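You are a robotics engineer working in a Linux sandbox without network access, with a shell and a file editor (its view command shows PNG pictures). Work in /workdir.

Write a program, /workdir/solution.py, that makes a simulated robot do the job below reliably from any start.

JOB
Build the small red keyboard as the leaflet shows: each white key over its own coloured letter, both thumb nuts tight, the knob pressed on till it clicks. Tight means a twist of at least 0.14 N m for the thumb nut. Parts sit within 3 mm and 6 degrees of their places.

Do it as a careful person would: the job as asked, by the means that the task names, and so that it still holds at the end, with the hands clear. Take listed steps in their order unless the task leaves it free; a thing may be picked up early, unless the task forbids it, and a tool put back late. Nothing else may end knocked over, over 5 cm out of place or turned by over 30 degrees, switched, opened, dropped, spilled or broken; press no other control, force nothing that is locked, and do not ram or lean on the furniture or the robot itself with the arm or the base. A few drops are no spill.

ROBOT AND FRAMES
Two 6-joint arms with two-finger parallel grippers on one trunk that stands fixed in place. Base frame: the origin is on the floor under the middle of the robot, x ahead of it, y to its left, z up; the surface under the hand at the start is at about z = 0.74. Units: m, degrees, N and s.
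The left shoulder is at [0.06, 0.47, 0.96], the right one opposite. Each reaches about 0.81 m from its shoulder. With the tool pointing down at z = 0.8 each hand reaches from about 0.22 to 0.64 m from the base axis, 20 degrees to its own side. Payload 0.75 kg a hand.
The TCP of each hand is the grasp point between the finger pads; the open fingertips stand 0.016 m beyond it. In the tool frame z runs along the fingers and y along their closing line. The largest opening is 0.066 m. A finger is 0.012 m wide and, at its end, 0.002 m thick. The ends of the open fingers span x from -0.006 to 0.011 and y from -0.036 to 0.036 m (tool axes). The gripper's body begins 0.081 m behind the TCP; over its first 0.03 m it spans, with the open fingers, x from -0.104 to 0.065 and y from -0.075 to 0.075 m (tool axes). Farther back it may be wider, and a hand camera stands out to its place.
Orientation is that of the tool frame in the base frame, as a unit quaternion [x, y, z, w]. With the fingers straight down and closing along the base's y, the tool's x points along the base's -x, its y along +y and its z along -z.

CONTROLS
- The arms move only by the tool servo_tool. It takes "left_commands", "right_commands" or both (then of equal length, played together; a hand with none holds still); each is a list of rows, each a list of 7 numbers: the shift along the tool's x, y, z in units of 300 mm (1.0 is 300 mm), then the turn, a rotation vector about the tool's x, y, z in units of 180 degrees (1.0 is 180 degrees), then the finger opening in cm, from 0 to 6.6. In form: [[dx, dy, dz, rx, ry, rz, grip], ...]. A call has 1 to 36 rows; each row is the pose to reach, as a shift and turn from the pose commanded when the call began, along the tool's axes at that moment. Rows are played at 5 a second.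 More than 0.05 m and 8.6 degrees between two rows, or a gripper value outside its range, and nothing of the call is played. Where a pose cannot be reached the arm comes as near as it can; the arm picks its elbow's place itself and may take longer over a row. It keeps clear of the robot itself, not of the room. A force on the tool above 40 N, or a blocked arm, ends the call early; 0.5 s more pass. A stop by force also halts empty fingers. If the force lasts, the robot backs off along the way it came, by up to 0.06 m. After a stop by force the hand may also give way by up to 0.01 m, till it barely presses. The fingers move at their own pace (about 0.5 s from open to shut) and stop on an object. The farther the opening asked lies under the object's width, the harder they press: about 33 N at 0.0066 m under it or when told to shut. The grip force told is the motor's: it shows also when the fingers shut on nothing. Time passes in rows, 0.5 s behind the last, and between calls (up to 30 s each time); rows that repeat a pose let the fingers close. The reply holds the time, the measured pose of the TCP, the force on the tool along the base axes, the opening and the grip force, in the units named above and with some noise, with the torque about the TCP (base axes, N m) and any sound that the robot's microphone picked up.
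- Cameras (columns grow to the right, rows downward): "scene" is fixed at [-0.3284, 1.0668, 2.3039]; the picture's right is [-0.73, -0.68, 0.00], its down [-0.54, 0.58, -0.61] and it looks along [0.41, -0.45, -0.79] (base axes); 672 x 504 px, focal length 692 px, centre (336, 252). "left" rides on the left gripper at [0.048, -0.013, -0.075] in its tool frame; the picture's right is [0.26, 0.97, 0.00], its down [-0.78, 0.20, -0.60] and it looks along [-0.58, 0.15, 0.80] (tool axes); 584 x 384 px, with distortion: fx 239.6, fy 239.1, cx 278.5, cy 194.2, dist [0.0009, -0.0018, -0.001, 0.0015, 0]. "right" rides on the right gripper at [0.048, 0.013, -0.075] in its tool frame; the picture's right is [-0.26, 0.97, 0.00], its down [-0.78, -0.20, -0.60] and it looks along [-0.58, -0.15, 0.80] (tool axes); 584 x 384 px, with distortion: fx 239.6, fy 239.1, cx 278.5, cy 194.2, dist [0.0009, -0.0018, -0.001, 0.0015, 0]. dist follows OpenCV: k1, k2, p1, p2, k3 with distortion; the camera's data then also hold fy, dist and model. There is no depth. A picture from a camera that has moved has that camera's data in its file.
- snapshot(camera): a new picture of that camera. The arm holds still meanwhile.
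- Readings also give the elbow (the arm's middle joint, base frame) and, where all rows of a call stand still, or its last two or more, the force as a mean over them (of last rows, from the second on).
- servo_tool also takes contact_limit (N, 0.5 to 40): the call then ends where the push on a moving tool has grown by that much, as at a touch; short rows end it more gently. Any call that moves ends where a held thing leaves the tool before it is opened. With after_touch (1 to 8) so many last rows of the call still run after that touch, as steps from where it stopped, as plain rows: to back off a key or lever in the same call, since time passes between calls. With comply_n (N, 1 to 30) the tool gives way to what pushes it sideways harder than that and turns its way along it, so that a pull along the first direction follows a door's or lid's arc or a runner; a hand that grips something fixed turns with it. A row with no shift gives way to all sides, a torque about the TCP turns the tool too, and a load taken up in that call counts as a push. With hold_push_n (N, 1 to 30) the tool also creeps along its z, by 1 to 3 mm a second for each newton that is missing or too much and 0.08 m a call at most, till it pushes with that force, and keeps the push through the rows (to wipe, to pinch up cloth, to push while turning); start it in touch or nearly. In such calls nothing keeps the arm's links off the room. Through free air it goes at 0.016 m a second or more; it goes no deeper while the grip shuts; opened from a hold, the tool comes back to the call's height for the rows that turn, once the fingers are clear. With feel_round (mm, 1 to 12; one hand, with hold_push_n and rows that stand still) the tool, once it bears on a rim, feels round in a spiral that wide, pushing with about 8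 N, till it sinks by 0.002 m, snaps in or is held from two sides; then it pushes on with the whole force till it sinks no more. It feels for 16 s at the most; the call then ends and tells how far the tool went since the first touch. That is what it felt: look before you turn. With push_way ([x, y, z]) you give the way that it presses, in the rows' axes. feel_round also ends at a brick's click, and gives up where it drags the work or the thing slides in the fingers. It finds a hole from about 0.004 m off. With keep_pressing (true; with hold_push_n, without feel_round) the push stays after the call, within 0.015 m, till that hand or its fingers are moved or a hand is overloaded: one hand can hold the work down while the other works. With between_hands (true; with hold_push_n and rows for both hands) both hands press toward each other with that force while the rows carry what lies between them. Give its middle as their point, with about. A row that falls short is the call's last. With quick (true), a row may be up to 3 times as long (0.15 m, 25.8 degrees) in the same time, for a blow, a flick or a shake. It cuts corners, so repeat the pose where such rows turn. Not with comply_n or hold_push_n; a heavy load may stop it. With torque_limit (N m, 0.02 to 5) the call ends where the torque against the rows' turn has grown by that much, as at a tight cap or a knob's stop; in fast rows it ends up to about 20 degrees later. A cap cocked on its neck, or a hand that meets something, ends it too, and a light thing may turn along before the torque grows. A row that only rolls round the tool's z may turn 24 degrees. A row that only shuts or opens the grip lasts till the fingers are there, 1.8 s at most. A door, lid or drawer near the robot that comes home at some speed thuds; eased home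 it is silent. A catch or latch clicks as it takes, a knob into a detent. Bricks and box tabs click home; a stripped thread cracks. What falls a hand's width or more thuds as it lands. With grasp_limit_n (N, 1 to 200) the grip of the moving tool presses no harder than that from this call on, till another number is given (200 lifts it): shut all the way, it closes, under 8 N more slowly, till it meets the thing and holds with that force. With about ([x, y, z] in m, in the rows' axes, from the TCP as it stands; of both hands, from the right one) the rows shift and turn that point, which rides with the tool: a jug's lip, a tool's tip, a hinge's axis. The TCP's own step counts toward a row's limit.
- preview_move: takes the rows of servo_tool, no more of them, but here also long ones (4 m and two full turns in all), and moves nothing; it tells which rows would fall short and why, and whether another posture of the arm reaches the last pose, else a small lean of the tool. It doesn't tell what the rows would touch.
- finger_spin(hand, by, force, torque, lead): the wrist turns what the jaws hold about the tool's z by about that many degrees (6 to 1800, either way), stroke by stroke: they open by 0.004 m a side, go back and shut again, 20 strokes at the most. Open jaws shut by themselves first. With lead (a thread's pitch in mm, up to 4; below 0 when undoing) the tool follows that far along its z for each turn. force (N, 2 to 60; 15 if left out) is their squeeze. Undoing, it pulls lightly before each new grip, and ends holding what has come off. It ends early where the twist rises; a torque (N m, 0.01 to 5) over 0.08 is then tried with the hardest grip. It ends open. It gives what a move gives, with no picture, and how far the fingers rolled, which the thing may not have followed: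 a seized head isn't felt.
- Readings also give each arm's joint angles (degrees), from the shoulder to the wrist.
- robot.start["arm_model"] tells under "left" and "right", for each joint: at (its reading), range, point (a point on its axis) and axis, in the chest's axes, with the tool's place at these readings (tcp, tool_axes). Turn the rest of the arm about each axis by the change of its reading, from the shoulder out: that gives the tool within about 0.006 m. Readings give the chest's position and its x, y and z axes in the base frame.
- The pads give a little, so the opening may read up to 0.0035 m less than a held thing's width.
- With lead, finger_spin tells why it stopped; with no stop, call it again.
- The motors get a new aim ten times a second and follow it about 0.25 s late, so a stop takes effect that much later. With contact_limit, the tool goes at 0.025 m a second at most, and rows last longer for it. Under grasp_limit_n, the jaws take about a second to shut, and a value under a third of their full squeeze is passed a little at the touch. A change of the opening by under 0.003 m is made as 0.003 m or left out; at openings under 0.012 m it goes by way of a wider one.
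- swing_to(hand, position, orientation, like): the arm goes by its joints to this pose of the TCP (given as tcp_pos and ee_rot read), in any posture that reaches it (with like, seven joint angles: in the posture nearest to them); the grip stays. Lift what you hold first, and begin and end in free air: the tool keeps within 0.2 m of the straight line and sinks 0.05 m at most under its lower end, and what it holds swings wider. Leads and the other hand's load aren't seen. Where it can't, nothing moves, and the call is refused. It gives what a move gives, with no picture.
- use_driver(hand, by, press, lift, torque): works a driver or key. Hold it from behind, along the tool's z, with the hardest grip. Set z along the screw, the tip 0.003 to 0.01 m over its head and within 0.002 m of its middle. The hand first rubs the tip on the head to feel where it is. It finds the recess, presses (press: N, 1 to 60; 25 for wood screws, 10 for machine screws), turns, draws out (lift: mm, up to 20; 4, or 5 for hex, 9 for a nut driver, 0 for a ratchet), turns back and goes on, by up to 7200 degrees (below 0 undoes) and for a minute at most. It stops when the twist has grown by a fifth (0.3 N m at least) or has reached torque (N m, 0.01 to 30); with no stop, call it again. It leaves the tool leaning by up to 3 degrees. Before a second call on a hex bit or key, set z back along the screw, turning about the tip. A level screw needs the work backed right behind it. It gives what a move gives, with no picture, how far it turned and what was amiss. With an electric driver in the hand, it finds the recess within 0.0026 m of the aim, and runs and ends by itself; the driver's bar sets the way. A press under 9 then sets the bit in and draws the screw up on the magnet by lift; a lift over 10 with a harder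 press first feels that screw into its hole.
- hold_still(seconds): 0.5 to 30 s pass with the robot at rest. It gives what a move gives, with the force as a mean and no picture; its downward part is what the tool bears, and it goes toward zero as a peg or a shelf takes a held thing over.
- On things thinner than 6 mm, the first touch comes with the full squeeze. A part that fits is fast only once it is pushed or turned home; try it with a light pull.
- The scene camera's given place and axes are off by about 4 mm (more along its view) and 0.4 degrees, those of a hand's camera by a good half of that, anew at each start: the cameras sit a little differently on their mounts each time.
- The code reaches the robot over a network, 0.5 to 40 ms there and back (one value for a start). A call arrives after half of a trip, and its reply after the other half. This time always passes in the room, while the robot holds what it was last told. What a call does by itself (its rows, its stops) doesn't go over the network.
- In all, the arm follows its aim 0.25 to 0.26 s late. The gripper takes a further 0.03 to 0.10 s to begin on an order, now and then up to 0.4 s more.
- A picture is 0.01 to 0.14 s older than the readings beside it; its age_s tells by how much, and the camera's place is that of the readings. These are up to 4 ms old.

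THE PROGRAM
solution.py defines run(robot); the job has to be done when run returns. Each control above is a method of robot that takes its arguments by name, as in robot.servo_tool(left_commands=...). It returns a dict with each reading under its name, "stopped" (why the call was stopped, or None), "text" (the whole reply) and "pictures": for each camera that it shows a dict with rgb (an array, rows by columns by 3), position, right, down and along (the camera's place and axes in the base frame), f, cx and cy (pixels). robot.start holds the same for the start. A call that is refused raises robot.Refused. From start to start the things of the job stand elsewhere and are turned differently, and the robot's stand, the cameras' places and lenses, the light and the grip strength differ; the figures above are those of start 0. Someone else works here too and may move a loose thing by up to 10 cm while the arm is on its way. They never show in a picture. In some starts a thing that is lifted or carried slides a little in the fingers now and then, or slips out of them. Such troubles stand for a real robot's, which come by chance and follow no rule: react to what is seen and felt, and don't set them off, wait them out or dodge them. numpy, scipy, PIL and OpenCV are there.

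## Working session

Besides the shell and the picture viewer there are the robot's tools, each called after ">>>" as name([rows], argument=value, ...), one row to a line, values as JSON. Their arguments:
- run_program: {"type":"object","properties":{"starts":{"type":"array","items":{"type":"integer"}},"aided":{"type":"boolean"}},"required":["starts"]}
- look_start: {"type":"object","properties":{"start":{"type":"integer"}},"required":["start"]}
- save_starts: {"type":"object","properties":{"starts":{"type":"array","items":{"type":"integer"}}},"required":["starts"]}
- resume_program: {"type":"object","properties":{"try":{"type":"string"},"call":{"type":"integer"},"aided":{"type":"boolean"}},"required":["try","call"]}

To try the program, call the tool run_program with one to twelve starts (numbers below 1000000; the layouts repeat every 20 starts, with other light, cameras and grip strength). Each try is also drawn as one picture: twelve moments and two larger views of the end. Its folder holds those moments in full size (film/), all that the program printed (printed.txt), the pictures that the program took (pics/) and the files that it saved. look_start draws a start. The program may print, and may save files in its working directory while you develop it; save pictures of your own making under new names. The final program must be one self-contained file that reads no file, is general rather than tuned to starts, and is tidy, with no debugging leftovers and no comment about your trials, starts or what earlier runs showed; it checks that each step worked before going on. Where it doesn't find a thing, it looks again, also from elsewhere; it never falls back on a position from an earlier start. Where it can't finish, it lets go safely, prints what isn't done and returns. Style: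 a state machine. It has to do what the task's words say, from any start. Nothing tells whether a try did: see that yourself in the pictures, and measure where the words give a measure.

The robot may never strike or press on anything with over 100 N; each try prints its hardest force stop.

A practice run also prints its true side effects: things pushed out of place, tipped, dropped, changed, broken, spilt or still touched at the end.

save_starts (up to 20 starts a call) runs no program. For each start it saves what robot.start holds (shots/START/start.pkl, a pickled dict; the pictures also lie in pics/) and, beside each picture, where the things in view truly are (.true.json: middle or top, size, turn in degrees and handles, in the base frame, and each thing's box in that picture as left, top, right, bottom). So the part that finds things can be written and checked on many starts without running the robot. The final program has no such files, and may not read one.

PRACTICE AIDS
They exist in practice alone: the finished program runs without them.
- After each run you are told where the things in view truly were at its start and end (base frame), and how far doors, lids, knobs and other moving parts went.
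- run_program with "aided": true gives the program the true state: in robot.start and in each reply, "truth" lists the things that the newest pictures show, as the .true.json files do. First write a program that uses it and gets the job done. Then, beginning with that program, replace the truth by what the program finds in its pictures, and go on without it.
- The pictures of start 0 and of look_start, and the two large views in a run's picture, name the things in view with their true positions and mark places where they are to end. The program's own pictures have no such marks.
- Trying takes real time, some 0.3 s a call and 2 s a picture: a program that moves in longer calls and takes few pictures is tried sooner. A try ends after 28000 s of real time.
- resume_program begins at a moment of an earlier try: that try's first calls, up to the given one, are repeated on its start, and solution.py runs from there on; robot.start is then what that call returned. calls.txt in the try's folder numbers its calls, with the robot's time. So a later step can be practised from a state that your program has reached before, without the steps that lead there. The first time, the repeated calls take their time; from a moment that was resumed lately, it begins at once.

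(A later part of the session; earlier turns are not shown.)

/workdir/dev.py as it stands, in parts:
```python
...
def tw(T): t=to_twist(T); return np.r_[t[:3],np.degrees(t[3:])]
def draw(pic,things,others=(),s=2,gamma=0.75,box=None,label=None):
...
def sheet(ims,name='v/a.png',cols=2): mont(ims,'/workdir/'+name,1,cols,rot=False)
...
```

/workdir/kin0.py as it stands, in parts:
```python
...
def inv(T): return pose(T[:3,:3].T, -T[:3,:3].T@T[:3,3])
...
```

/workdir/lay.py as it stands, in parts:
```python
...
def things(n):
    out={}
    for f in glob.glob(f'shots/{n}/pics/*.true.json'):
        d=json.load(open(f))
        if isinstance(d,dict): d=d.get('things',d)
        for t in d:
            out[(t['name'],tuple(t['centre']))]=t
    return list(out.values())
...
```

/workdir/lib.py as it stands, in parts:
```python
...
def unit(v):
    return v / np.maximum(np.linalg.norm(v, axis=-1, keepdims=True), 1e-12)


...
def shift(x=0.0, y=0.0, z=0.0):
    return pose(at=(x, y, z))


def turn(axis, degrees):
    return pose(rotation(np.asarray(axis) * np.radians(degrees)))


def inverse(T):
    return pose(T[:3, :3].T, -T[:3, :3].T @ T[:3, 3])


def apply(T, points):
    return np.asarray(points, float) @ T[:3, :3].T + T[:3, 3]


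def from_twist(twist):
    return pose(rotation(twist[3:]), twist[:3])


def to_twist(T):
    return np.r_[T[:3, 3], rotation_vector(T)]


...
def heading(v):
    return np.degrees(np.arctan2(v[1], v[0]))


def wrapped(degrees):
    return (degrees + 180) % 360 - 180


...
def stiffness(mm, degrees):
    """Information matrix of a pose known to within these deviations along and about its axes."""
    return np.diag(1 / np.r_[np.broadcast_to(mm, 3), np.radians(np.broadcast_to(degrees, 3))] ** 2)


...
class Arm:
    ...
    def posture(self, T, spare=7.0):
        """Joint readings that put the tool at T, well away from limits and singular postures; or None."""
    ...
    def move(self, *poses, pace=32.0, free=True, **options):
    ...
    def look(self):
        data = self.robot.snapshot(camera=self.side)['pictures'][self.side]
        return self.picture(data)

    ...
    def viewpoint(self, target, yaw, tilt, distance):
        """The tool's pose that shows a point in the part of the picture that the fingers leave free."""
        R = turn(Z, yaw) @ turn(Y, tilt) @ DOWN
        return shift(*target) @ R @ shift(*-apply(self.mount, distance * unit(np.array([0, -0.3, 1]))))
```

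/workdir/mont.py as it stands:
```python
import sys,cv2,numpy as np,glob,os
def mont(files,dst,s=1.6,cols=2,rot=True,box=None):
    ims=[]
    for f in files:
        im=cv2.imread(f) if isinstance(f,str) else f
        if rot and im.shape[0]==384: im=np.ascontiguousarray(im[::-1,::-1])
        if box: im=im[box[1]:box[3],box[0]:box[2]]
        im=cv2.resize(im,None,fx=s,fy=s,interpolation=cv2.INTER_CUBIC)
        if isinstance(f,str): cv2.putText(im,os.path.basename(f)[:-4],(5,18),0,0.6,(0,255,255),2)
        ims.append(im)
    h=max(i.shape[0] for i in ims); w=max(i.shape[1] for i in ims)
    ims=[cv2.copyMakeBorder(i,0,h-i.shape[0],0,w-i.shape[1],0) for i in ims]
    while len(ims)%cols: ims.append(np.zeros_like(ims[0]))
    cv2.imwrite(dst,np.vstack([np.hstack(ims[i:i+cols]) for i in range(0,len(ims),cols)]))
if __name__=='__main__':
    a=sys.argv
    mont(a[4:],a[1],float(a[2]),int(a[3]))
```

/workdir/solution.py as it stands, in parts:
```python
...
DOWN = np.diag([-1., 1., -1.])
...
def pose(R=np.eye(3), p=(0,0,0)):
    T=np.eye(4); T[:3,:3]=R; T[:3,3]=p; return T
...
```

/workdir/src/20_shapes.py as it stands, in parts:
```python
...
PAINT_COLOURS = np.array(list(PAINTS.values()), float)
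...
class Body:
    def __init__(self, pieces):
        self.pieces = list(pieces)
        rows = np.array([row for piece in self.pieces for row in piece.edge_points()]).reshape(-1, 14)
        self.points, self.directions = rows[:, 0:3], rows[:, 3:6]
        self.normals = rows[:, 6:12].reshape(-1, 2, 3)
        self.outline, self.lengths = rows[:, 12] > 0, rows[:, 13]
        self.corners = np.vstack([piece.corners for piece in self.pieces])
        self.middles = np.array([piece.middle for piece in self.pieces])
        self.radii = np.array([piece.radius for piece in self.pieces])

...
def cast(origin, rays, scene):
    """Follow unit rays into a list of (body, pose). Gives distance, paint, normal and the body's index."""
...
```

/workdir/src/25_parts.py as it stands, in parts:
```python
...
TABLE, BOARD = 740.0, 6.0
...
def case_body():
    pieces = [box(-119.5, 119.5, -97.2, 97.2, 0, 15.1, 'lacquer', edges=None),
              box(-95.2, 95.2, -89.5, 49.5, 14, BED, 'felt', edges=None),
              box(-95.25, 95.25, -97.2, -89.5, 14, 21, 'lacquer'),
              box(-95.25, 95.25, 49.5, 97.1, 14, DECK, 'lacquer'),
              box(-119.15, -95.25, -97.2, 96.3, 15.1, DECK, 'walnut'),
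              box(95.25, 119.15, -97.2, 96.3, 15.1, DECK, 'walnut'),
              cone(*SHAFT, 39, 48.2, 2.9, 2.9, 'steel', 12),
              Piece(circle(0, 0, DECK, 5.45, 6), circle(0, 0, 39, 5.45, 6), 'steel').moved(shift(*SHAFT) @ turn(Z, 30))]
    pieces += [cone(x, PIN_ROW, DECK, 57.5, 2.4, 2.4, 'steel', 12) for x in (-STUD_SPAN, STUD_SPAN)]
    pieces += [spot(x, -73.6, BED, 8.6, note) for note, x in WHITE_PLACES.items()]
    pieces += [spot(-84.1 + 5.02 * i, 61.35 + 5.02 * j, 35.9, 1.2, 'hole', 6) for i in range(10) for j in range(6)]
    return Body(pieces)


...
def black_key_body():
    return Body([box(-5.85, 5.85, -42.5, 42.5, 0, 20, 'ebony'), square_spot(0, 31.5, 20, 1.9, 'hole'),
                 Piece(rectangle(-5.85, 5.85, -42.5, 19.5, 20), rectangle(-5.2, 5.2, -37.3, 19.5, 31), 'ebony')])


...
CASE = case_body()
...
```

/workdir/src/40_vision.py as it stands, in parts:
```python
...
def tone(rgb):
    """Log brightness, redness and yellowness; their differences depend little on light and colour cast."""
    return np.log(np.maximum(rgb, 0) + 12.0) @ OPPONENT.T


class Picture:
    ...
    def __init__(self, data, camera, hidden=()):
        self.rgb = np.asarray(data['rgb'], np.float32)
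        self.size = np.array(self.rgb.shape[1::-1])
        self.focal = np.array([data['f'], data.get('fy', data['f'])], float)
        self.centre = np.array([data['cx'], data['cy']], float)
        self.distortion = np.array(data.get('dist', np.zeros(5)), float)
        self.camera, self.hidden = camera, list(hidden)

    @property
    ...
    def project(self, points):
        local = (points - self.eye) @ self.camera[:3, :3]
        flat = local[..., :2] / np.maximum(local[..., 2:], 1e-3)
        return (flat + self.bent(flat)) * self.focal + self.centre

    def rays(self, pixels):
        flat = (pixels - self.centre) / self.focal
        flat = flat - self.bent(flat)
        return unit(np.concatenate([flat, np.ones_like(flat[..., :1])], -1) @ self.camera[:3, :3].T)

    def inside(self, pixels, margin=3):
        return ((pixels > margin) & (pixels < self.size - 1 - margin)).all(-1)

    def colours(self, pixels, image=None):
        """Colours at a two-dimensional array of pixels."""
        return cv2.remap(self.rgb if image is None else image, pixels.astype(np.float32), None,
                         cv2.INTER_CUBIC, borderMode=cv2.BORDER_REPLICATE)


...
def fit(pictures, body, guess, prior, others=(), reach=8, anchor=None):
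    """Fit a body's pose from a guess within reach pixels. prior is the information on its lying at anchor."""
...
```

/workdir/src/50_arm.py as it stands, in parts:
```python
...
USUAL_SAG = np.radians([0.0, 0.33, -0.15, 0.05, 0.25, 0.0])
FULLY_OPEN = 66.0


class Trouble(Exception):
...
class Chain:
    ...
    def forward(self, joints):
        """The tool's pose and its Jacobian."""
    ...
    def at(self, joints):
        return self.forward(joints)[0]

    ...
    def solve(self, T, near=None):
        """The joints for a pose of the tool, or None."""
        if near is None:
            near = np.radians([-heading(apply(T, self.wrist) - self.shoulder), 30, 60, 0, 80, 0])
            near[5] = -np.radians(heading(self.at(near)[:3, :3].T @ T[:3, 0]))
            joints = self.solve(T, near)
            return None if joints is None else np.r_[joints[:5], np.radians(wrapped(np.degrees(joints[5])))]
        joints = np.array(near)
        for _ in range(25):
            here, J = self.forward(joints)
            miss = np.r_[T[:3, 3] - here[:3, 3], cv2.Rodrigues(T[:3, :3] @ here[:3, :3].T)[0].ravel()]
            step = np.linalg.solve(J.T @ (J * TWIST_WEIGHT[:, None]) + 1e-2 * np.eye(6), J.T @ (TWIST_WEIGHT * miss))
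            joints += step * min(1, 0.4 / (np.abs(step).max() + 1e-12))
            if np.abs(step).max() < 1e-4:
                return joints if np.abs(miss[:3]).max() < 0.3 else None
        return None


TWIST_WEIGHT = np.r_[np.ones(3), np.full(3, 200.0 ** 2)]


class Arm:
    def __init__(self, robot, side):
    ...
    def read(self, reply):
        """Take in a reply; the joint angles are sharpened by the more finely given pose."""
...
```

```bash
cd /workdir; python - <<'EOF'
s=open('src/50_arm.py').read()
old=s[s.index("            near = np.radians([-heading"):s.index("            joints = self.solve(T, near)")]
new='''            swing = heading(apply(T, self.wrist) - self.shoulder) - heading(self.points[4] - self.shoulder)
            near = np.radians([np.degrees(self.zero[0]) + wrapped(swing) * self.axes[0, 2], 30, 60, 0, 80, 0])
            here, J = self.forward(near)
            near[5] = np.radians(heading(here[:3, :3].T @ T[:3, 0])) * (J[3:, 5] @ here[:3, 2])
'''
s=s.replace(old,new)
s=s.replace("TWIST_WEIGHT = np.r_[np.ones(3), np.full(3, 200.0 ** 2)]\n\n\n","").replace("FULLY_OPEN = 66.0\n","FULLY_OPEN = 66.0\nTWIST_WEIGHT = np.r_[np.ones(3), np.full(3, 200.0 ** 2)]\n")
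open('src/50_arm.py','w').write(s)
EOF
cat > src/45_search.py <<'EOF'
# ---------------------------------------------------------------------------
# Searching: pictures are laid flat and compared with drawings of a body.
# ---------------------------------------------------------------------------

def level_grid(centre, half, pitch):
    """Points on a level square round centre; rows follow x and columns y."""
    steps = np.arange(-int(half / pitch), int(half / pitch) + 1) * pitch
    return centre + np.stack(np.meshgrid(steps, steps, 0.0, indexing='ij'), -1)[:, :, 0]


def flattened(pictures, grid):
    """The colours that pictures show on a grid of points, steep and near views first, and where any shows."""
    colours, total = np.zeros(grid.shape, np.float32), np.zeros(grid.shape[:2], np.float32)
    for picture in pictures:
        pixels, sight = picture.project(grid), grid - picture.eye
        distance = np.linalg.norm(sight, axis=-1)
        clear = picture.colours(pixels / 4, picture.clear()) > 0.9
        weight = (clear & picture.inside(pixels, 1) & (sight[..., 2] < -0.5 * distance)) * (200 / distance) ** 4
        colours += weight[..., None] * picture.colours(pixels)
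        total += weight
    return colours / (total[..., None] + 1e-9), total > 0


def likeness_map(view, seen, drawing, weight):
    """For each shift of a drawing over a view: how well the two agree, from 0 to 1."""
    def slide(image, kernel):
        return cv2.matchTemplate(np.float32(image), np.float32(kernel), cv2.TM_CCORR)

    weight, view = weight / weight.sum(), view * seen
    drawing = drawing - (weight * drawing).sum()
    share = np.maximum(slide(seen, weight), 1e-3)
    view_mean, drawing_mean = slide(view, weight) / share, slide(seen, weight * drawing) / share
    joint = slide(view, weight * drawing) - share * view_mean * drawing_mean
    view_spread = slide(view * view, weight) - share * view_mean ** 2
    drawing_spread = (weight * drawing ** 2).sum()
    return joint / np.sqrt((np.maximum(view_spread, 0) + 0.1 * drawing_spread) * drawing_spread + 1e-9)


def matches(pictures, body, cue, poses, span, pitch, eye=None):
    """Slide a body, in each of some poses with a common middle, up to span mm over the level.

    cue turns colours into the one number that sets the body off. It is drawn as seen from eye, or
    else from above. Gives (likeness, pose) for each local best, the best first.
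    """
    corners = apply(poses[0], body.corners)
    middle = apply(poses[0], body.centre)
    centre = np.r_[middle[:2], corners[:, 2].max() - body.relief]
    half = pitch * np.ceil((np.linalg.norm(corners - middle, axis=1).max() + (8 if eye is None else 20)) / pitch)
    colours, seen = flattened(pictures, level_grid(centre, half + span, pitch))
    view, grid = cue(colours), level_grid(centre, half, pitch)
    eye = centre + 5000 * Z if eye is None else eye
    rim = cv2.getStructuringElement(cv2.MORPH_ELLIPSE, (2 * int(7 / pitch + 0.5) + 1,) * 2)
    shades = cue(PAINT_COLOURS)
    shades[0] = shades[:2].mean()
    maps = []
    for T in poses:
        _, paint, _, owner = cast(eye, unit(grid - eye).reshape(-1, 3), [(body, T)])
        weight = cv2.dilate(np.float32(owner == 0).reshape(grid.shape[:2]), rim)
        maps.append(likeness_map(view, seen, shades[paint].reshape(weight.shape), weight))
    best, which = np.max(maps, axis=0), np.argmax(maps, axis=0)
    peaks = np.argwhere((best == ndimage.maximum_filter(best, 2 * int(10 / pitch) + 1)) & (best > 0.2))
    found = [(best[i, j], shift(*pitch * ((i, j) - np.array(best.shape) // 2)) @ poses[which[i, j]]) for i, j in peaks]
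    return sorted(found, key=lambda match: -match[0])


def turned_about_middle(body, T, angles):
    middle = apply(T, body.centre)
    return [shift(*middle) @ turn(Z, angle) @ shift(*-middle) @ T for angle in angles]


def redness(rgb):
    return tone(rgb)[..., 1]


def find_case(picture, body=CASE):
    """The case's pose in a picture, searched for without a guess; or None."""
    ahead = shift(420, picture.eye[1], TABLE) @ turn(Z, -90)
    for _, rough in matches([picture], body, redness, turned_about_middle(body, ahead, range(-40, 41, 4)), 300, 5)[:2]:
        found = fit([picture], body, rough, stiffness(8, 2), reach=12)
        found = fit([picture], body, found.pose, stiffness(8, 2), reach=5)
        if found.score > 0.55 and found.extent > 60:
            return found
    return None


EOF
cat > src/55_calibration.py <<'EOF'
def calibrate(arm, sightings, case, case_known):
    """Fit an arm's joint offsets, its camera's seat and the case's pose to sightings of the case.

    A sighting is (joint readings, the case as the camera saw it, the information on that).
    Gives the case's pose and the largest misfit, in standard deviations.
    """
    roots = [np.linalg.cholesky(np.linalg.inv(np.linalg.inv(information) + np.linalg.inv(stiffness(0.15, 0.05)))).T
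             for _, _, information in sightings]
    usual = 1 / np.r_[np.radians([0.4] * 5 + [4]), [2.0] * 3, np.radians([0.25] * 3)]

    def misfits(x):
        mount, place = arm.told_mount @ from_twist(x[6:12]), case @ from_twist(x[12:])
        rows = [root @ to_twist(inverse(arm.chain.at(joints + x[:6]) @ mount @ seen) @ place)
                for (joints, seen, _), root in zip(sightings, roots)]
        return np.r_[np.ravel(rows), usual * x[:12], np.sqrt(np.diag(case_known)) * x[12:]]

    solved = least_squares(misfits, np.zeros(18), x_scale='jac', loss='soft_l1', f_scale=3)
    arm.offsets, arm.mount = solved.x[:6], arm.told_mount @ from_twist(solved.x[6:12])
    return case @ from_twist(solved.x[12:]), np.linalg.norm(solved.fun[:-18].reshape(-1, 6), axis=1).max()


EOF
python - <<'EOF'
s=open('/workdir/src/40_vision.py').read()
s=s.replace('''        self.camera, self.hidden = camera, list(hidden)
''','''        self.camera, self.hidden, self.mask = camera, list(hidden), None
''')
s=s.replace('''    def colours(self, pixels''','''    def clear(self):
        """At a quarter of the size: 1 where the hand leaves the view free."""
        if self.mask is None:
            pixels = 4.0 * np.stack(np.meshgrid(*map(np.arange, self.size // 4)), -1)
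            owner = cast(self.eye, self.rays(pixels).reshape(-1, 3), self.hidden)[3]
            self.mask = np.float32(owner < 0).reshape(pixels.shape[:2])
        return self.mask

    def colours(self, pixels''')
open('/workdir/src/40_vision.py','w').write(s)
s=open('/workdir/src/20_shapes.py').read()
s=s.replace('''    def __init__(self, pieces):
        self.pieces = list(pieces)
''','''    """Pieces that make one thing; relief is how far below its top its outline is best looked for."""

    def __init__(self, pieces, relief=2.0):
        self.pieces, self.relief = list(pieces), relief
''').replace('''        self.middles = np.array([piece.middle''','''        self.low, self.high = self.corners.min(0), self.corners.max(0)
        self.centre = (self.low + self.high) / 2
        self.middles = np.array([piece.middle''')
open('/workdir/src/20_shapes.py','w').write(s)
s=open('/workdir/src/25_parts.py').read()
s=s.replace('''for j in range(6)]
    return Body(pieces)''','''for j in range(6)]
    return Body(pieces, relief=28)''').replace("-37.3, 19.5, 31), 'ebony')])","-37.3, 19.5, 31), 'ebony')], relief=8)")
open('/workdir/src/25_parts.py','w').write(s)
EOF
cat > t_find.py <<'EOF'
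from dev import *
from lay import things
class Rb: pass
ims=[]
for n in list(range(20))+[20,28,32,48]:
    rb=Rb(); rb.start=pickle.load(open(f'shots/{n}/start.pkl','rb')); a=Arm(rb,'left'); p=a.picture(rb.start['pictures']['left'])
    t=time.time(); f=find_case(p); c=[x for x in things(n) if 'case' in x['name']][0]; T=shift(c['centre'][0]*1000,c['centre'][1]*1000,740)@turn(Z,c['yaw'])
    print(n,'%.1fs'%(time.time()-t),None if f is None else (tw(inverse(T)@f.pose),round(f.score,2),round(f.extent)))
    if n in (0,6,15,16): ims.append(draw(p,[(CASE,f.pose if f else T)],s=1.5))
sheet(ims)
EOF
python t_find.py
```

```text
0 0.4s (array([-1.43,  0.42, -1.82, -0.2 , -0.54,  2.81]), np.float64(0.8), 466)
1 0.3s (array([ 19.18, -13.8 ,  -5.76,  -2.2 ,  -2.97,  -2.17]), np.float64(0.79), 389)
2 0.4s (array([ 9.02,  8.31, -2.83,  1.48, -1.13, -1.31]), np.float64(0.81), 472)
3 0.3s (array([13.37, 17.96,  6.18,  3.02, -0.47, -3.65]), np.float64(0.8), 425)
4 0.4s (array([ 7.89, -4.35,  1.13, -0.71, -0.71, -0.2 ]), np.float64(0.74), 251)
5 0.4s (array([ 21.8 , -17.04,  -4.23,  -1.84,  -3.28,   0.8 ]), np.float64(0.75), 368)
6 0.3s (array([ 20.  , -10.6 ,   6.03,  -2.05,  -3.88,   2.27]), np.float64(0.79), 298)
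7 0.4s (array([ 9.63,  2.09,  0.05,  0.03, -1.68, -2.11]), np.float64(0.81), 521)
8 0.4s (array([ 14.62, -20.73,  -2.69,  -3.13,  -2.97,   1.26]), np.float64(0.8), 417)
9 0.4s (array([13.29,  1.78,  0.44, -0.46, -3.44,  5.57]), np.float64(0.8), 554)
10 0.4s (array([-25.88,  16.9 ,   9.6 ,   1.45,   5.31,  -4.18]), np.float64(0.8), 465)
11 0.5s (array([-12.92,   1.33,   2.04,  -0.68,   2.76,  -3.4 ]), np.float64(0.79), 451)
12 0.5s (array([ 7.86, -5.92,  1.81, -1.66, -1.24, -2.31]), np.float64(0.79), 410)
13 0.4s (array([  4.66, -31.42, -13.73,  -4.99,  -1.87,   0.05]), np.float64(0.76), 332)
14 0.3s (array([ 6.68,  1.72,  2.02,  0.05, -0.75,  2.32]), np.float64(0.8), 325)
15 0.4s (array([-1.65,  9.46,  9.72,  1.9 ,  0.4 ,  0.85]), np.float64(0.76), 309)
16 0.4s (array([ 23.44, -19.17,  -4.66,  -2.51,  -5.04,   6.54]), np.float64(0.75), 437)
17 0.3s (array([-12.34,   3.25,   2.17,   1.36,   2.36,   1.35]), np.float64(0.78), 406)
18 0.4s (array([13.55,  6.83,  1.16,  1.6 , -0.74, -1.23]), np.float64(0.72), 338)
19 0.4s (array([-11.75,  13.97,   9.07,   2.13,   2.39,   0.62]), np.float64(0.75), 345)
20 0.4s (array([ 3.29, -8.06,  1.71, -0.49, -1.24,  2.83]), np.float64(0.78), 462)
28 0.4s (array([ 16.62, -24.85,  -7.58,  -3.44,  -2.29,   1.24]), np.float64(0.76), 383)
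32 0.4s (array([ 8.48, -7.82, -3.48, -1.76, -0.95, -2.12]), np.float64(0.7), 347)
48 0.3s (array([ 14.48, -13.69,  -0.48,  -2.55,  -3.41,   2.19]), np.float64(0.79), 346)
```

```bash
cd /workdir; sed -i 's/np.radians(\[0.4\] \* 5 + \[4\])/np.radians([0.7, 0.7, 1.0, 3, 3, 4])/' src/55_calibration.py
cat > rec.py <<'EOF'
import pickle, time, traceback
np.set_printoptions(precision=2, suppress=True, linewidth=170)
class Recorder:
    def __init__(s, robot):
        s.robot, s.start, s.Refused, s.log = robot, robot.start, robot.Refused, [('start', {}, robot.start)]
    def __getattr__(s, name):
        def call(**kw):
            r = getattr(s.robot, name)(**kw); s.log.append((name, kw, r)); return r
        return call
    def save(s): pickle.dump(s.log, open('log.pkl', 'wb'))
    def __reduce__(s): return (str, ('robot',))
def run(robot):
    rec = Recorder(robot); t = time.time(); c = time.process_time()
    try: main(rec)
    except BaseException: print(traceback.format_exc()[-1500:])
    finally: rec.save(); print('calls', len(rec.log) - 1, 'real %.0f cpu %.0f' % (time.time() - t, time.process_time() - c))
EOF
cat > x_survey.py <<'EOF'
def main(robot):
    L, R = Arm(robot, 'left'), Arm(robot, 'right'); D = []
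    p = L.picture(robot.start['pictures']['left']); f = find_case(p)
    seen = lambda p, f: (p.joints, inverse(p.camera) @ f.pose, f.information)
    case = shift(*f.pose[:2, 3], TABLE) @ turn(Z, heading(f.pose[:3, 0]))
    R.move(shift(330, -330, 960) @ DOWN)
    def views(arm, plan, S, known, tag):
        nonlocal case
        for (x, y), yaw, tilt, d in plan:
            T = arm.viewpoint(apply(case, (x, y, 25)), yaw, tilt, d)
            if arm.posture(T) is None: continue
            arm.move(T); p = arm.look()
            f = fit([p], CASE, case, stiffness(8, 2), reach=10) if len(S) > 2 else None
            if f is None or f.score < 0.6: f = find_case(p)
            D.append((tag, arm.side, len(robot.log) - 1, p.joints, f and (inverse(p.camera) @ f.pose, f.information, f.score, f.extent)))
            if f is None: continue
            S.append(seen(p, f)); c, m = calibrate(arm, S, case, known)
            if arm is L: case = c
        print(arm.side, len(S), np.degrees(arm.offsets), to_twist(inverse(arm.told_mount) @ arm.mount)[:3], 'misfit %.1f' % m)
    S = [seen(p, f)]; case, _ = calibrate(L, S, case, stiffness([50, 50, 1], [.03, .03, 10]))
    views(L, [((0, -20), 0, 0, 260), ((20, 0), -70, -10, 230), ((-20, 0), 60, 20, 220), ((0, -20), 0, 30, 200), ((0, -20), -20, -20, 200), ((30, 0), -120, -20, 200),
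              ((0, 0), -60, 30, 200), ((0, 0), 100, 0, 220), ((-60, -50), 0, 0, 150), ((60, -50), 0, 0, 150), ((0, 20), -90, 0, 160), ((0, -30), 170, 10, 200)], S, stiffness([50, 50, 1], [.03, .03, 10]), 'cal')
    E = []
    for x, y, z in [(-80, -50, 80), (-79, -49, 80), (-80, -50, 80), (-80, -50, 70), (60, -50, 90), (60, -50.7, 90), (59.3, -50.7, 90), (59.3, -50.7, 70)]:
        T = case @ shift(x, y, z) @ turn(Z, 90) @ DOWN
        for k in range(2):
            if L.posture(T) is None: continue
            q0 = L.joints; L.move(T); E.append((q0, L.posture(T), L.joints, L.aim, L.lean, L.sag, to_twist(inverse(T) @ L.tool)))
    for arm, sg in ((L, 1), (R, -1)):
        if arm is R:
            L.move(shift(330, 470, 960) @ DOWN)
            views(R, [((60, 0), 70, -20, 330), ((60, 0), 90, -35, 280), ((60, -20), 40, -20, 330), ((70, -20), 100, -20, 300), ((70, -30), 55, -35, 260), ((90, -30), 130, -10, 330), ((110, -30), 75, -50, 240), ((120, -30), 60, 0, 330)], [], stiffness([2, 2, .5], [.03, .03, .4]), 'cal')
        for x, y in [(-90, 230), (10, 230), (110, 230), (110, 410), (10, 410), (-90, 410)]:
            for tilt in (10, 0, -10, -20, -30):
                T = arm.viewpoint(np.r_[case[0, 3] * .5 + 210 + x, case[1, 3] + sg * y, 750], 0, tilt - 10 * (x > 50), 250)
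                if arm.posture(T) is not None: break
            else: continue
            arm.move(T); p = arm.look(); D.append(('over', arm.side, len(robot.log) - 1, p.joints, None))
    pickle.dump((D, E, case, {a.side: (a.offsets, a.mount) for a in (L, R)}), open('data.pkl', 'wb'))
EOF
cat > mk.sh <<'EOF'
#!/bin/bash
# development build: modules + an experiment + the recorder
cd /workdir; cat src/[0-9]*.py "$@" rec.py > solution.py; python -c "import ast;ast.parse(open('solution.py').read())"
EOF
chmod +x mk.sh; ./mk.sh x_survey.py
```

```text
(no output)
```

>>> run_program(starts=[10,13,16,9])

```text
start 10: the program ran to its end; ended at 136 s after 75 calls; force stops 0; side effects: none; picture: runs/006_start10/film.png
truly, at the start (base frame, m): small keyboard case middle [0.413, 0.28, 0.77], turned -90.0 degrees; piano key middle [0.413, 0.621, 0.756], turned -82.0 degrees; piano key middle [0.432, -0.007, 0.756], turned -92.0 degrees; piano key middle [0.436, 0.458, 0.756], turned -82.0 degrees; piano key middle [0.49, -0.164, 0.756], turned -98.0 degrees; piano key middle [0.402, 0.702, 0.756], turned -82.0 degrees; piano key middle [0.481, 0.094, 0.756], turned 88.0 degrees; piano key middle [0.425, 0.539, 0.756], turned -82.0 degrees; wide piano key middle [0.43, -0.056, 0.756], turned -92.0 degrees; piano key middle [0.407, 0.661, 0.762], turned -82.0 degrees; piano key middle [0.419, 0.58, 0.762], turned -82.0 degrees; piano key middle [0.43, 0.499, 0.762], turned -82.0 degrees; piano key middle [0.317, -0.097, 0.762], turned 29.0 degrees; piano key middle [0.429, -0.105, 0.762], turned -92.0 degrees; key rail middle [0.309, 0.564, 0.753], turned -82.0 degrees; thumb nut middle [0.304, 0.054, 0.752], turned -98.0 degrees
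truly, at the end (base frame, m): small keyboard case middle [0.413, 0.28, 0.77], turned -90.0 degrees; piano key middle [0.413, 0.621, 0.756], turned -82.0 degrees; piano key middle [0.432, -0.007, 0.756], turned -92.0 degrees; piano key middle [0.436, 0.458, 0.756], turned -82.0 degrees; piano key middle [0.49, -0.164, 0.756], turned -98.0 degrees; piano key middle [0.402, 0.702, 0.756], turned -82.0 degrees; piano key middle [0.481, 0.094, 0.756], turned 88.0 degrees; piano key middle [0.425, 0.539, 0.756], turned -82.0 degrees; wide piano key middle [0.43, -0.056, 0.756], turned -92.0 degrees; piano key middle [0.407, 0.661, 0.762], turned -82.0 degrees; piano key middle [0.419, 0.58, 0.762], turned -82.0 degrees; piano key middle [0.43, 0.499, 0.762], turned -82.0 degrees; piano key middle [0.317, -0.097, 0.762], turned 29.0 degrees; piano key middle [0.429, -0.105, 0.762], turned -92.0 degrees; key rail middle [0.309, 0.564, 0.753], turned -82.0 degrees; thumb nut middle [0.304, 0.054, 0.752], turned -98.0 degrees
left 13 [ 0.01 -0.17  0.23  5.35 -1.44  1.67] [ 0.5  -1.24  2.04] misfit 4.2
right 1 [-0.33 -0.72  0.67 -0.47  1.86  3.78] [-0.84 -2.83 -2.79] misfit 1.1
calls 75 real 100 cpu 14

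start 13: the program ran to its end; ended at 142 s after 74 calls; force stops 0; side effects: none; picture: runs/006_start13/film.png
truly, at the start (base frame, m): small keyboard case middle [0.463, 0.23, 0.77], turned -90.0 degrees; piano key middle [0.492, 0.579, 0.756], turned -90.0 degrees; piano key middle [0.467, -0.042, 0.756], turned -93.0 degrees; piano key middle [0.483, 0.391, 0.756], turned 89.0 degrees; piano key middle [0.513, -0.205, 0.756], turned 77.0 degrees; piano key middle [0.492, 0.661, 0.756], turned -90.0 degrees; piano key middle [0.472, 0.056, 0.756], turned -93.0 degrees; piano key middle [0.492, 0.497, 0.756], turned -90.0 degrees; wide piano key middle [0.465, -0.091, 0.756], turned -93.0 degrees; piano key middle [0.492, 0.62, 0.762], turned -90.0 degrees; piano key middle [0.492, 0.538, 0.762], turned -90.0 degrees; piano key middle [0.491, 0.456, 0.762], turned -90.0 degrees; piano key middle [0.403, 0.002, 0.762], turned 87.0 degrees; piano key middle [0.463, -0.14, 0.762], turned -93.0 degrees; key rail middle [0.381, 0.538, 0.753], turned -90.0 degrees; thumb nut middle [0.352, -0.027, 0.752], turned 0.0 degrees
truly, at the end (base frame, m): small keyboard case middle [0.463, 0.23, 0.77], turned -90.0 degrees; piano key middle [0.492, 0.579, 0.756], turned -90.0 degrees; piano key middle [0.467, -0.042, 0.756], turned -93.0 degrees; piano key middle [0.483, 0.391, 0.756], turned 89.0 degrees; piano key middle [0.513, -0.205, 0.756], turned 77.0 degrees; piano key middle [0.492, 0.661, 0.756], turned -90.0 degrees; piano key middle [0.472, 0.056, 0.756], turned -93.0 degrees; piano key middle [0.492, 0.497, 0.756], turned -90.0 degrees; wide piano key middle [0.465, -0.091, 0.756], turned -93.0 degrees; piano key middle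 [0.492, 0.62, 0.762], turned -90.0 degrees; piano key middle [0.492, 0.538, 0.762], turned -90.0 degrees; piano key middle [0.491, 0.456, 0.762], turned -90.0 degrees; piano key middle [0.403, 0.002, 0.762], turned 87.0 degrees; piano key middle [0.463, -0.14, 0.762], turned -93.0 degrees; key rail middle [0.381, 0.538, 0.753], turned -90.0 degrees; thumb nut middle [0.352, -0.027, 0.752], turned 0.0 degrees
left 12 [-0.02  0.19 -0.42 -4.31 -1.52  0.98] [ 1.45  1.91 -0.53] misfit 4.9
right 1 [ 0.69  0.71 -1.64 -2.   -0.41  0.61] [-2.48  2.46  5.97] misfit 1.0
calls 74 real 101 cpu 12

start 16: the program ran to its end; ended at 134 s after 72 calls; force stops 0; side effects: none; picture: runs/006_start16/film.png
truly, at the start (base frame, m): small keyboard case middle [0.43, 0.284, 0.77], turned -87.0 degrees; piano key middle [0.476, 0.623, 0.756], turned -92.0 degrees; piano key middle [0.469, 0.013, 0.756], turned -89.0 degrees; piano key middle [0.469, 0.459, 0.756], turned -92.0 degrees; piano key middle [0.455, -0.16, 0.756], turned 64.0 degrees; piano key middle [0.469, 0.736, 0.755], turned 69.0 degrees; piano key middle [0.467, 0.112, 0.756], turned -89.0 degrees; piano key middle [0.472, 0.541, 0.756], turned -92.0 degrees; wide piano key middle [0.47, -0.036, 0.756], turned -89.0 degrees; piano key middle [0.477, 0.664, 0.762], turned -92.0 degrees; piano key middle [0.474, 0.582, 0.762], turned -92.0 degrees; piano key middle [0.471, 0.5, 0.762], turned -92.0 degrees; piano key middle [0.527, 0.06, 0.762], turned -101.0 degrees; piano key middle [0.472, -0.085, 0.762], turned -89.0 degrees; key rail middle [0.352, 0.643, 0.753], turned -90.0 degrees; thumb nut middle [0.369, 0.12, 0.752], turned -71.0 degrees
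truly, at the end (base frame, m): small keyboard case middle [0.43, 0.284, 0.77], turned -87.0 degrees; piano key middle [0.476, 0.623, 0.756], turned -92.0 degrees; piano key middle [0.469, 0.013, 0.756], turned -89.0 degrees; piano key middle [0.469, 0.459, 0.756], turned -92.0 degrees; piano key middle [0.455, -0.16, 0.756], turned 64.0 degrees; piano key middle [0.469, 0.736, 0.755], turned 69.0 degrees; piano key middle [0.467, 0.112, 0.756], turned -89.0 degrees; piano key middle [0.472, 0.541, 0.756], turned -92.0 degrees; wide piano key middle [0.47, -0.036, 0.756], turned -89.0 degrees; piano key middle [0.477, 0.664, 0.762], turned -92.0 degrees; piano key middle [0.474, 0.582, 0.762], turned -92.0 degrees; piano key middle [0.471, 0.5, 0.762], turned -92.0 degrees; piano key middle [0.527, 0.06, 0.762], turned -101.0 degrees; piano key middle [0.472, -0.085, 0.762], turned -89.0 degrees; key rail middle [0.352, 0.643, 0.753], turned -90.0 degrees; thumb nut middle [0.369, 0.12, 0.752], turned -71.0 degrees
left 13 [-0.04  0.21 -0.25 -4.73  1.25 -4.36] [-0.15  0.52 -1.31] misfit 4.9
right 2 [-0.48  0.62 -1.37  3.24  1.72 -1.53] [-1.94  5.46  2.21] misfit 4.1
calls 72 real 98 cpu 13

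start 9: the program ran to its end; ended at 113 s after 58 calls; force stops 0; side effects: none; picture: runs/006_start9/film.png
truly, at the start (base frame, m): small keyboard case middle [0.47, 0.335, 0.77], turned -88.0 degrees; piano key middle [0.485, 0.68, 0.756], turned -89.0 degrees; piano key middle [0.471, 0.056, 0.756], turned -92.0 degrees; piano key middle [0.487, 0.516, 0.756], turned -89.0 degrees; piano key middle [0.42, -0.113, 0.756], turned -71.0 degrees; piano key middle [0.484, 0.762, 0.756], turned -89.0 degrees; piano key middle [0.475, 0.154, 0.756], turned -92.0 degrees; piano key middle [0.486, 0.598, 0.756], turned -89.0 degrees; wide piano key middle [0.513, 0.007, 0.756], turned 91.0 degrees; piano key middle [0.485, 0.721, 0.762], turned -89.0 degrees; piano key middle [0.486, 0.639, 0.762], turned -89.0 degrees; piano key middle [0.487, 0.557, 0.762], turned -89.0 degrees; piano key middle [0.473, 0.105, 0.762], turned -92.0 degrees; piano key middle [0.467, -0.043, 0.762], turned -92.0 degrees; key rail middle [0.375, 0.694, 0.753], turned -91.0 degrees; thumb nut middle [0.401, 0.114, 0.752], turned -36.0 degrees
truly, at the end (base frame, m): small keyboard case middle [0.47, 0.335, 0.77], turned -88.0 degrees; piano key middle [0.485, 0.68, 0.756], turned -89.0 degrees; piano key middle [0.471, 0.056, 0.756], turned -92.0 degrees; piano key middle [0.487, 0.516, 0.756], turned -89.0 degrees; piano key middle [0.42, -0.113, 0.756], turned -71.0 degrees; piano key middle [0.484, 0.762, 0.756], turned -89.0 degrees; piano key middle [0.475, 0.154, 0.756], turned -92.0 degrees; piano key middle [0.486, 0.598, 0.756], turned -89.0 degrees; wide piano key middle [0.513, 0.007, 0.756], turned 91.0 degrees; piano key middle [0.485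, 0.721, 0.762], turned -89.0 degrees; piano key middle [0.486, 0.639, 0.762], turned -89.0 degrees; piano key middle [0.487, 0.557, 0.762], turned -89.0 degrees; piano key middle [0.473, 0.105, 0.762], turned -92.0 degrees; piano key middle [0.467, -0.043, 0.762], turned -92.0 degrees; key rail middle [0.375, 0.694, 0.753], turned -91.0 degrees; thumb nut middle [0.401, 0.114, 0.752], turned -36.0 degrees
left 13 [ 0.01  0.1  -0.55 -3.74  1.16 -3.24] [ 1.55 -0.66 -2.69] misfit 4.6
Traceback (most recent call last):
  File "solution.py", line 800, in run
    try: main(rec)
         ~~~~^^^^^
  File "solution.py", line 779, in main
    views(R, [((60, 0), 70, -20, 330), ((60, 0), 90, -35, 280), ((60, -20), 40, -20, 330), ((70, -20), 100, -20, 300), ((70, -30), 55, -35, 260), ((90, -30), 130, -10, 330), ((110, -30), 75, -50, 240), ((120, -30), 60, 0, 330)], [], stiffness([2, 2, .5], [.03, .03, .4]), 'cal')
    ~~~~~^^^^^^^^^^^^^^^^^^^^^^^^^^^^^^^^^^^^^^^^^^^^^^^^^^^^^^^^^^^^^^^^^^^^^^^^^^^^^^^^^^^^^^^^^^^^^^^^^^^^^^^^^^^^^^^^^^^^^^^^^^^^^^^^^^^^^^^^^^^^^^^^^^^^^^^^^^^^^^^^^^^^^^^^^^^^^^^^^^^^^^^^^^^^^^^^^^^^^^^^^^^^^^^^^^^^^^^^^^^^^^^^^^^^^^^^^^^^^^^^^^^^^^^^^^^^^^^^^^^^^^^^^^^^^
  File "solution.py", line 766, in views
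    print(arm.side, len(S), np.degrees(arm.offsets), to_twist(inverse(arm.told_mount) @ arm.mount)[:3], 'misfit %.1f' % m)
                                                                                                                        ^
UnboundLocalError: cannot access local variable 'm' where it is not associated with a value

calls 58 real 83 cpu 12
```

```bash
ls /workdir/runs
```

```text
002_start0
003_start0
005_start8
006_start10
006_start13
006_start16
006_start9
```

```bash
cd /workdir; cat > t_cal.py <<'EOF'
from dev import *
class Rb: pass
for n in (10,13,16,9):
    log=pickle.load(open(f'runs/006_start{n}/log.pkl','rb')); rb=Rb(); rb.start=log[0][2]
    if n==9: continue
    D,E,case,cal=pickle.load(open(f'runs/006_start{n}/data.pkl','rb')); a=Arm(rb,'left'); a.offsets,a.mount=cal['left']
    print(n,case[:3,3])
    for d in D:
        if d[0]=='cal' and d[1]=='left' and d[4] and n==10:
            seen,info,sc,ex=d[4]; W=a.chain.at(d[3]+a.offsets)@a.mount@seen
            print(np.degrees(d[3]).round(),tw(inverse(case)@W),'%.2f %d'%(sc,ex))
    if n!=13:
      for q0,qd,q,aim,lean,sag,err in E: print(np.degrees(q-qd),lean.astype(int),np.degrees(sag),err[:3],np.degrees(err[3:]))
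EOF
python t_cal.py
```

```text
10 [409.95 265.63 739.95]
[ 36.   6. 107.  -5.  69.  36.] [-0.21 -0.04 -0.32 -0.1   0.15  0.07] 0.80 570
[ 25.   6. 115.   4.  54. -52.] [-0.01  0.12 -0.04 -0.41 -0.13 -0.26] 0.78 539
[15. 18. 99. 16. 71. 65.] [-0.01  0.15  0.26  0.14  0.03  0.02] 0.81 449
[24. 40. 71.  6. 98. 21.] [-0.43  0.02  0.04  0.1  -0.06 -0.04] 0.81 567
[ 38.  -2. 135. -18.  30.  26.] [ 0.06 -0.04 -0.05 -0.03  0.05  0.04] 0.77 518
[  17.   23.   99.   16.   66. -115.] [-0.2  -0.08  0.39  0.43 -0.08  0.16] 0.78 319
[ 38.  43.  65. -16. 101. -23.] [-0.08  0.17  0.11  0.07 -0.04 -0.08] 0.79 581
[ 32.  19.  96.  -5.  66. 131.] [ 0.08 -0.1  -0.21 -0.2   0.09  0.02] 0.78 378
[ 25.  11. 123.  -5.  47.  23.] [ 0.06 -0.06  0.03  0.04  0.02  0.03] 0.75 570
[ 42.  21. 108.  -6.  53.  40.] [ 0.27 -0.18 -0.12 -0.09  0.    0.03] 0.78 720
[ 28.  23. 101.  -5.  57. -63.] [-0.    0.04 -0.08 -0.18 -0.06 -0.06] 0.79 496
[  34.    8.  117.  -12.   48. -154.] [-0.27 -0.18  0.12  0.36 -0.24  0.14] 0.79 311
[ 0.24 -0.06 -0.02  0.03  0.1  -0.33] [-1  1  1  1 -1  1] [ 0.07 -0.07  0.14  0.51 -0.03 -0.13] [ 0.58 -1.33 -0.4 ] [0.01 0.03 0.55]
[-0.11 -0.04  0.08 -0.03  0.02 -0.28] [-1  1  1 -1 -1  1] [-0.04 -0.11  0.23  0.48 -0.01 -0.41] [0.25 0.84 0.02] [-0.04  0.04  0.19]
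[ 0.06  0.02 -0.24  0.04  0.16  0.27] [ 1  1 -1  1  1  1] [ 0.03 -0.09 -0.01  0.51  0.15 -0.14] [-0.9  -0.83 -0.74] [ 0.04 -0.04 -0.24]
[-0.12  0.21 -0.13 -0.05  0.08 -0.41] [-1  1  1 -1 -1 -1] [-0.09  0.09 -0.14  0.46  0.23 -0.55] [-0.44  0.7   0.73] [-0.08  0.13  0.33]
[-0.   -0.18  0.16 -0.13 -0.12  0.62] [-1 -1  1  1 -1  1] [-0.08 -0.08  0.03  0.33  0.11  0.07] [ 0.23  0.41 -0.43] [-0.03 -0.15 -0.52]
[-0.06  0.08 -0.34  0.23  0.39 -0.52] [-1  1 -1  1  1 -1] [-0.14 -0.01 -0.32  0.51  0.5  -0.45] [-0.81 -0.53 -0.78] [0.11 0.18 0.29]
[ 0.3  -0.23  0.24 -0.22 -0.1   0.32] [ 1  1  1 -1 -1  1] [ 0.16 -0.24 -0.08  0.29  0.4  -0.12] [ 1.17 -0.86 -0.51] [-0.1  -0.14  0.14]
[-0.24  0.25 -0.2   0.26  0.1  -0.6 ] [-1  1 -1  1  1 -1] [-0.07  0.02 -0.28  0.51  0.5  -0.55] [-0.68  0.57  0.77] [0.11 0.21 0.17]
[-0.05  0.04  0.06 -0.62 -0.01  0.49] [ 1  1 -1 -1  1  1] [-0.13  0.05 -0.21 -0.14  0.49 -0.06] [-0.93  1.88  0.53] [-0.43 -0.24 -0.15]
[ 0.06  0.08  0.01 -0.12 -0.14  0.18] [ 1 -1 -1  1  1 -1] [-0.07  0.13 -0.21 -0.26  0.37  0.12] [-0.15 -0.25  0.56] [-0.04 -0.1  -0.04]
[-0.   -0.05  0.47  0.09 -0.28 -0.17] [ 1 -1  1  1  1 -1] [-0.06  0.09  0.26 -0.17  0.08 -0.05] [1.77 1.15 1.59] [-0.04  0.15  0.12]
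[ 0.02  0.04 -0.41 -0.03  0.11 -0.11] [ 1  1 -1 -1  1  1] [-0.04  0.13 -0.14 -0.2   0.19 -0.17] [-1.73 -1.5  -1.38] [ 0.14 -0.22  0.16]
[-0.11  0.05  0.3   0.17 -0.31  0.38] [-1 -1  1  1 -1  1] [-0.15  0.18  0.16 -0.03 -0.12  0.22] [0.67 0.91 1.6 ] [ 0.07  0.12 -0.6 ]
[ 0.09  0.06 -0.22 -0.34  0.38 -0.14] [ 1 -1 -1 -1  1 -1] [-0.06  0.24 -0.06 -0.37  0.26  0.08] [-0.19  0.21 -0.48] [-0.34  0.    0.44]
[-0.   -0.28  0.08  0.18 -0.01  0.08] [-1  1  1  1 -1  1] [-0.06 -0.04  0.01 -0.19  0.25  0.16] [ 0.09 -0.49 -1.64] [ 0.24 -0.08 -0.2 ]
[-0.1   0.32 -0.42 -0.12 -0.01 -0.21] [-1  1 -1 -1 -1 -1] [-0.16  0.29 -0.41 -0.31  0.25 -0.05] [-2.3  -0.59  0.6 ] [ 0.   -0.14  0.19]
13 [475.03 241.66 741.9 ]
16 [430.8  297.11 740.89]
[-0.04  0.07  0.02  0.1  -0.1  -0.09] [-1  1  1  1 -1  1] [-0.03  0.1   0.08  0.51 -0.05 -0.25] [-0.05 -0.02  0.46] [ 0.07  0.02 -0.03]
[ 0.16 -0.19  0.09 -0.52  0.51  0.17] [ 1 -1  1 -1  1  1] [ 0.13 -0.08  0.15 -0.01  0.46 -0.08] [ 1.72  1.01 -0.76] [-0.49  0.25  0.37]
[-0.14  0.07 -0.38  0.51 -0.39 -0.17] [-1  1 -1  1 -1 -1] [-0.01 -0.01 -0.24  0.5   0.07 -0.24] [-3.57 -1.85 -0.99] [ 0.59 -0.53 -0.35]
[ 0.07 -0.04  0.17 -0.31  0.39  0.08] [ 1 -1  1 -1  1  1] [ 0.06 -0.05 -0.06  0.18  0.46 -0.17] [2.24 1.29 0.41] [-0.4   0.41  0.22]
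[-0.04  0.03 -0.03  0.18  0.01 -0.02] [-1 -1  1  1 -1 -1] [ 0.02 -0.02 -0.09  0.37  0.47 -0.19] [-0.05 -0.24  0.05] [ 0.11  0.05 -0.15]
[-0.06 -0.1   0.17 -0.   -0.46 -0.18] [ 1 -1  1 -1 -1 -1] [-0.05 -0.11  0.07  0.36  0.01 -0.35] [-0.7   0.14  0.04] [ 0.14 -0.36  0.12]
[ 0.16  0.12 -0.06 -0.03  0.09  0.5 ] [ 1  1  1  1 -1  1] [0.11 0.01 0.01 0.33 0.1  0.15] [ 0.48 -0.71  0.5 ] [-0.08  0.14 -0.31]
[-0.24 -0.01 -0.    0.37  0.12 -0.59] [-1 -1  1  1 -1 -1] [-0.12  0.    0.01  0.51  0.22 -0.44] [ 0.16  0.6  -0.06] [0.19 0.19 0.08]
[ 0.15  0.05  0.04 -0.98  0.08  0.24] [ 1  1 -1 -1  1  1] [ 0.03  0.06  0.05 -0.41  0.3  -0.2 ] [-0.56  1.72  0.53] [-0.71 -0.37  0.52]
[-0.03  0.05 -0.15  0.01 -0.23  0.22] [-1 -1 -1  1 -1 -1] [ 0.    0.11 -0.09 -0.39  0.07  0.02] [-1.35 -0.97 -0.26] [ 0.22 -0.24 -0.26]
[-0.1   0.05  0.29  0.2   0.42  0.14] [ 1 -1  1  1  1 -1] [-0.1   0.15  0.19 -0.2   0.49  0.16] [2.54 2.37 1.48] [-0.36  0.67 -0.37]
[ 0.21  0.01 -0.1  -0.39 -0.66 -0.04] [ 1 -1 -1 -1 -1 -1] [ 0.11  0.16  0.09 -0.41 -0.17  0.12] [-1.98 -2.26 -0.36] [ 0.26 -0.77  0.5 ]
[-0.19  0.11 -0.18  0.33  0.67 -0.15] [-1 -1  1  1  1 -1] [-0.08  0.27 -0.09 -0.08  0.5  -0.03] [0.78 1.17 0.  ] [-0.19  0.62 -0.24]
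[-0.18  0.05  0.02  0.3  -0.3  -0.17] [ 1 -1  1 -1 -1  1] [-0.25  0.33 -0.07  0.22  0.2  -0.2 ] [-0.89 -0.17  0.45] [ 0.32 -0.02 -0.2 ]
[ 0.16 -0.25  0.01 -0.43  0.26  0.23] [ 1  1  1 -1 -1  1] [-0.09  0.08 -0.06 -0.21  0.46  0.04] [ 0.28  0.19 -1.69] [-0.26 -0.19  0.21]
[ 0.03 -0.15  0.42  0.38 -0.62 -0.04] [-1  1  1  1 -1 -1] [-0.06 -0.07  0.34  0.17 -0.16 -0.01] [ 1.   -0.66  0.59] [ 0.44 -0.09 -0.18]
```

```bash
cd /workdir; cat > t_cal.py <<'EOF'
from dev import *
class Rb: pass
W,H=600,260; im=np.full((H*3,W*3,3),255,np.uint8)
for ci,n in enumerate((10,13,16)):
    D,E,case,cal=pickle.load(open(f'runs/006_start{n}/data.pkl','rb'))
    q=np.degrees([e[2] for e in E]); qd=np.degrees([e[1] for e in E]); aim=np.degrees([e[3] for e in E])
    if n!=13:
      for j in range(6):
        print(n,j,'aim',(aim[:,j]-qd[0,j])[:7],'|',(aim[:,j]-qd[8,j])[8:14]); print('      q ',(q[:,j]-qd[0,j])[:7],'|',(q[:,j]-qd[8,j])[8:14])
EOF
python t_cal.py
```

```text
10 0 aim [-0.1  -0.34  0.41 -0.19 -0.19 -0.19  0.4 ] | [ 0.34  0.4   0.4   0.4  -0.24  0.41]
      q  [ 0.24 -0.11  0.17 -0.02 -0.   -0.06  0.3 ] | [-0.05  0.06  0.06  0.09 -0.12  0.08]
10 1 aim [ 0.56  0.62  0.84  0.84 -0.64  0.63  2.08] | [ 0.53 -0.6  -0.76  0.38 -0.82 -0.88]
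      q  [-0.06 -0.04  0.2   0.39 -0.18  0.08  1.29] | [ 0.04  0.08 -0.12 -0.04 -0.09 -0.09]
10 2 aim [ 0.34  0.34 -1.02  0.22  0.64 -0.53  1.19] | [-0.22 -0.29  0.84 -0.63  0.89 -0.41]
      q  [-0.02  0.08 -0.53 -0.41  0.16 -0.34  0.61] | [ 0.06  0.01  0.6  -0.27  0.55  0.03]
10 3 aim [-0.31 -0.68 -0.3  -0.68 -0.29 -0.1  -0.68] | [-0.65  0.31  0.43 -0.    0.37 -0.14]
      q  [ 0.03 -0.03  0.04 -0.05 -0.13  0.23 -0.22] | [-0.62 -0.12  0.09 -0.03  0.17 -0.34]
10 4 aim [-0.08 -0.19  0.34 -0.26 -0.45  0.11 -2.62] | [-0.28 -0.28 -0.2   0.08 -0.51  0.24]
      q  [ 0.1   0.02  0.27  0.18 -0.12  0.39 -2.  ] | [-0.01 -0.14 -0.34  0.05 -0.41  0.28]
10 5 aim [ 0.07  0.39  0.77 -0.03  0.81 -0.33  0.71] | [ 0.81 -0.2  -0.32  0.38  0.41 -0.49]
      q  [-0.33 -0.28  0.38 -0.31  0.62 -0.52  0.33] | [ 0.49  0.18 -0.11 -0.05  0.37 -0.15]
16 0 aim [-0.28  0.3  -0.31  0.38 -0.33  0.25  0.33] | [ 0.39 -0.3   0.33  0.44 -0.39  0.34]
      q  [-0.04  0.16 -0.05  0.16 -0.04 -0.06  0.17] | [ 0.15 -0.03 -0.04  0.28 -0.2  -0.19]
16 1 aim [ 0.51 -0.65  0.81 -0.36 -0.5  -0.53  2.17] | [ 0.55 -0.61 -0.73 -0.78 -0.86 -0.97]
      q  [ 0.07 -0.19  0.25  0.14  0.03 -0.1   1.63] | [ 0.05  0.05 -0.03 -0.07 -0.04 -0.09]
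16 2 aim [ 0.44  0.44 -0.94  0.45  0.56  0.59  0.81] | [-0.51 -0.55  0.72 -0.56  0.66  0.84]
      q  [ 0.02  0.09 -0.67 -0.12 -0.03  0.17  0.32] | [ 0.04 -0.15  0.42  0.03  0.07  0.27]
16 3 aim [-0.23 -0.68  0.18 -0.67 -0.01 -0.54 -0.17] | [-0.75  0.58  0.58 -0.15  0.58 -0.09]
      q  [ 0.1  -0.52  0.51 -0.31  0.18 -0.   -0.01] | [-0.98  0.01  0.21 -0.39  0.33  0.3 ]
16 4 aim [-0.27  0.27 -0.57  0.26 -0.68 -0.68 -2.12] | [ 0.   -0.52  0.09 -0.77  0.29 -0.82]
      q  [-0.1   0.51 -0.28  0.5   0.01 -0.46 -1.79] | [ 0.08 -0.23  0.36 -0.72  0.57 -0.4 ]
16 5 aim [ 0.42  0.51 -0.08  0.6  -0.09 -0.09  0.59] | [ 0.7  -0.06 -0.22 -0.36 -0.39  0.27]
      q  [-0.09  0.17 -0.07  0.18 -0.02 -0.18  0.48] | [ 0.24  0.22  0.21  0.02 -0.16 -0.18]
```

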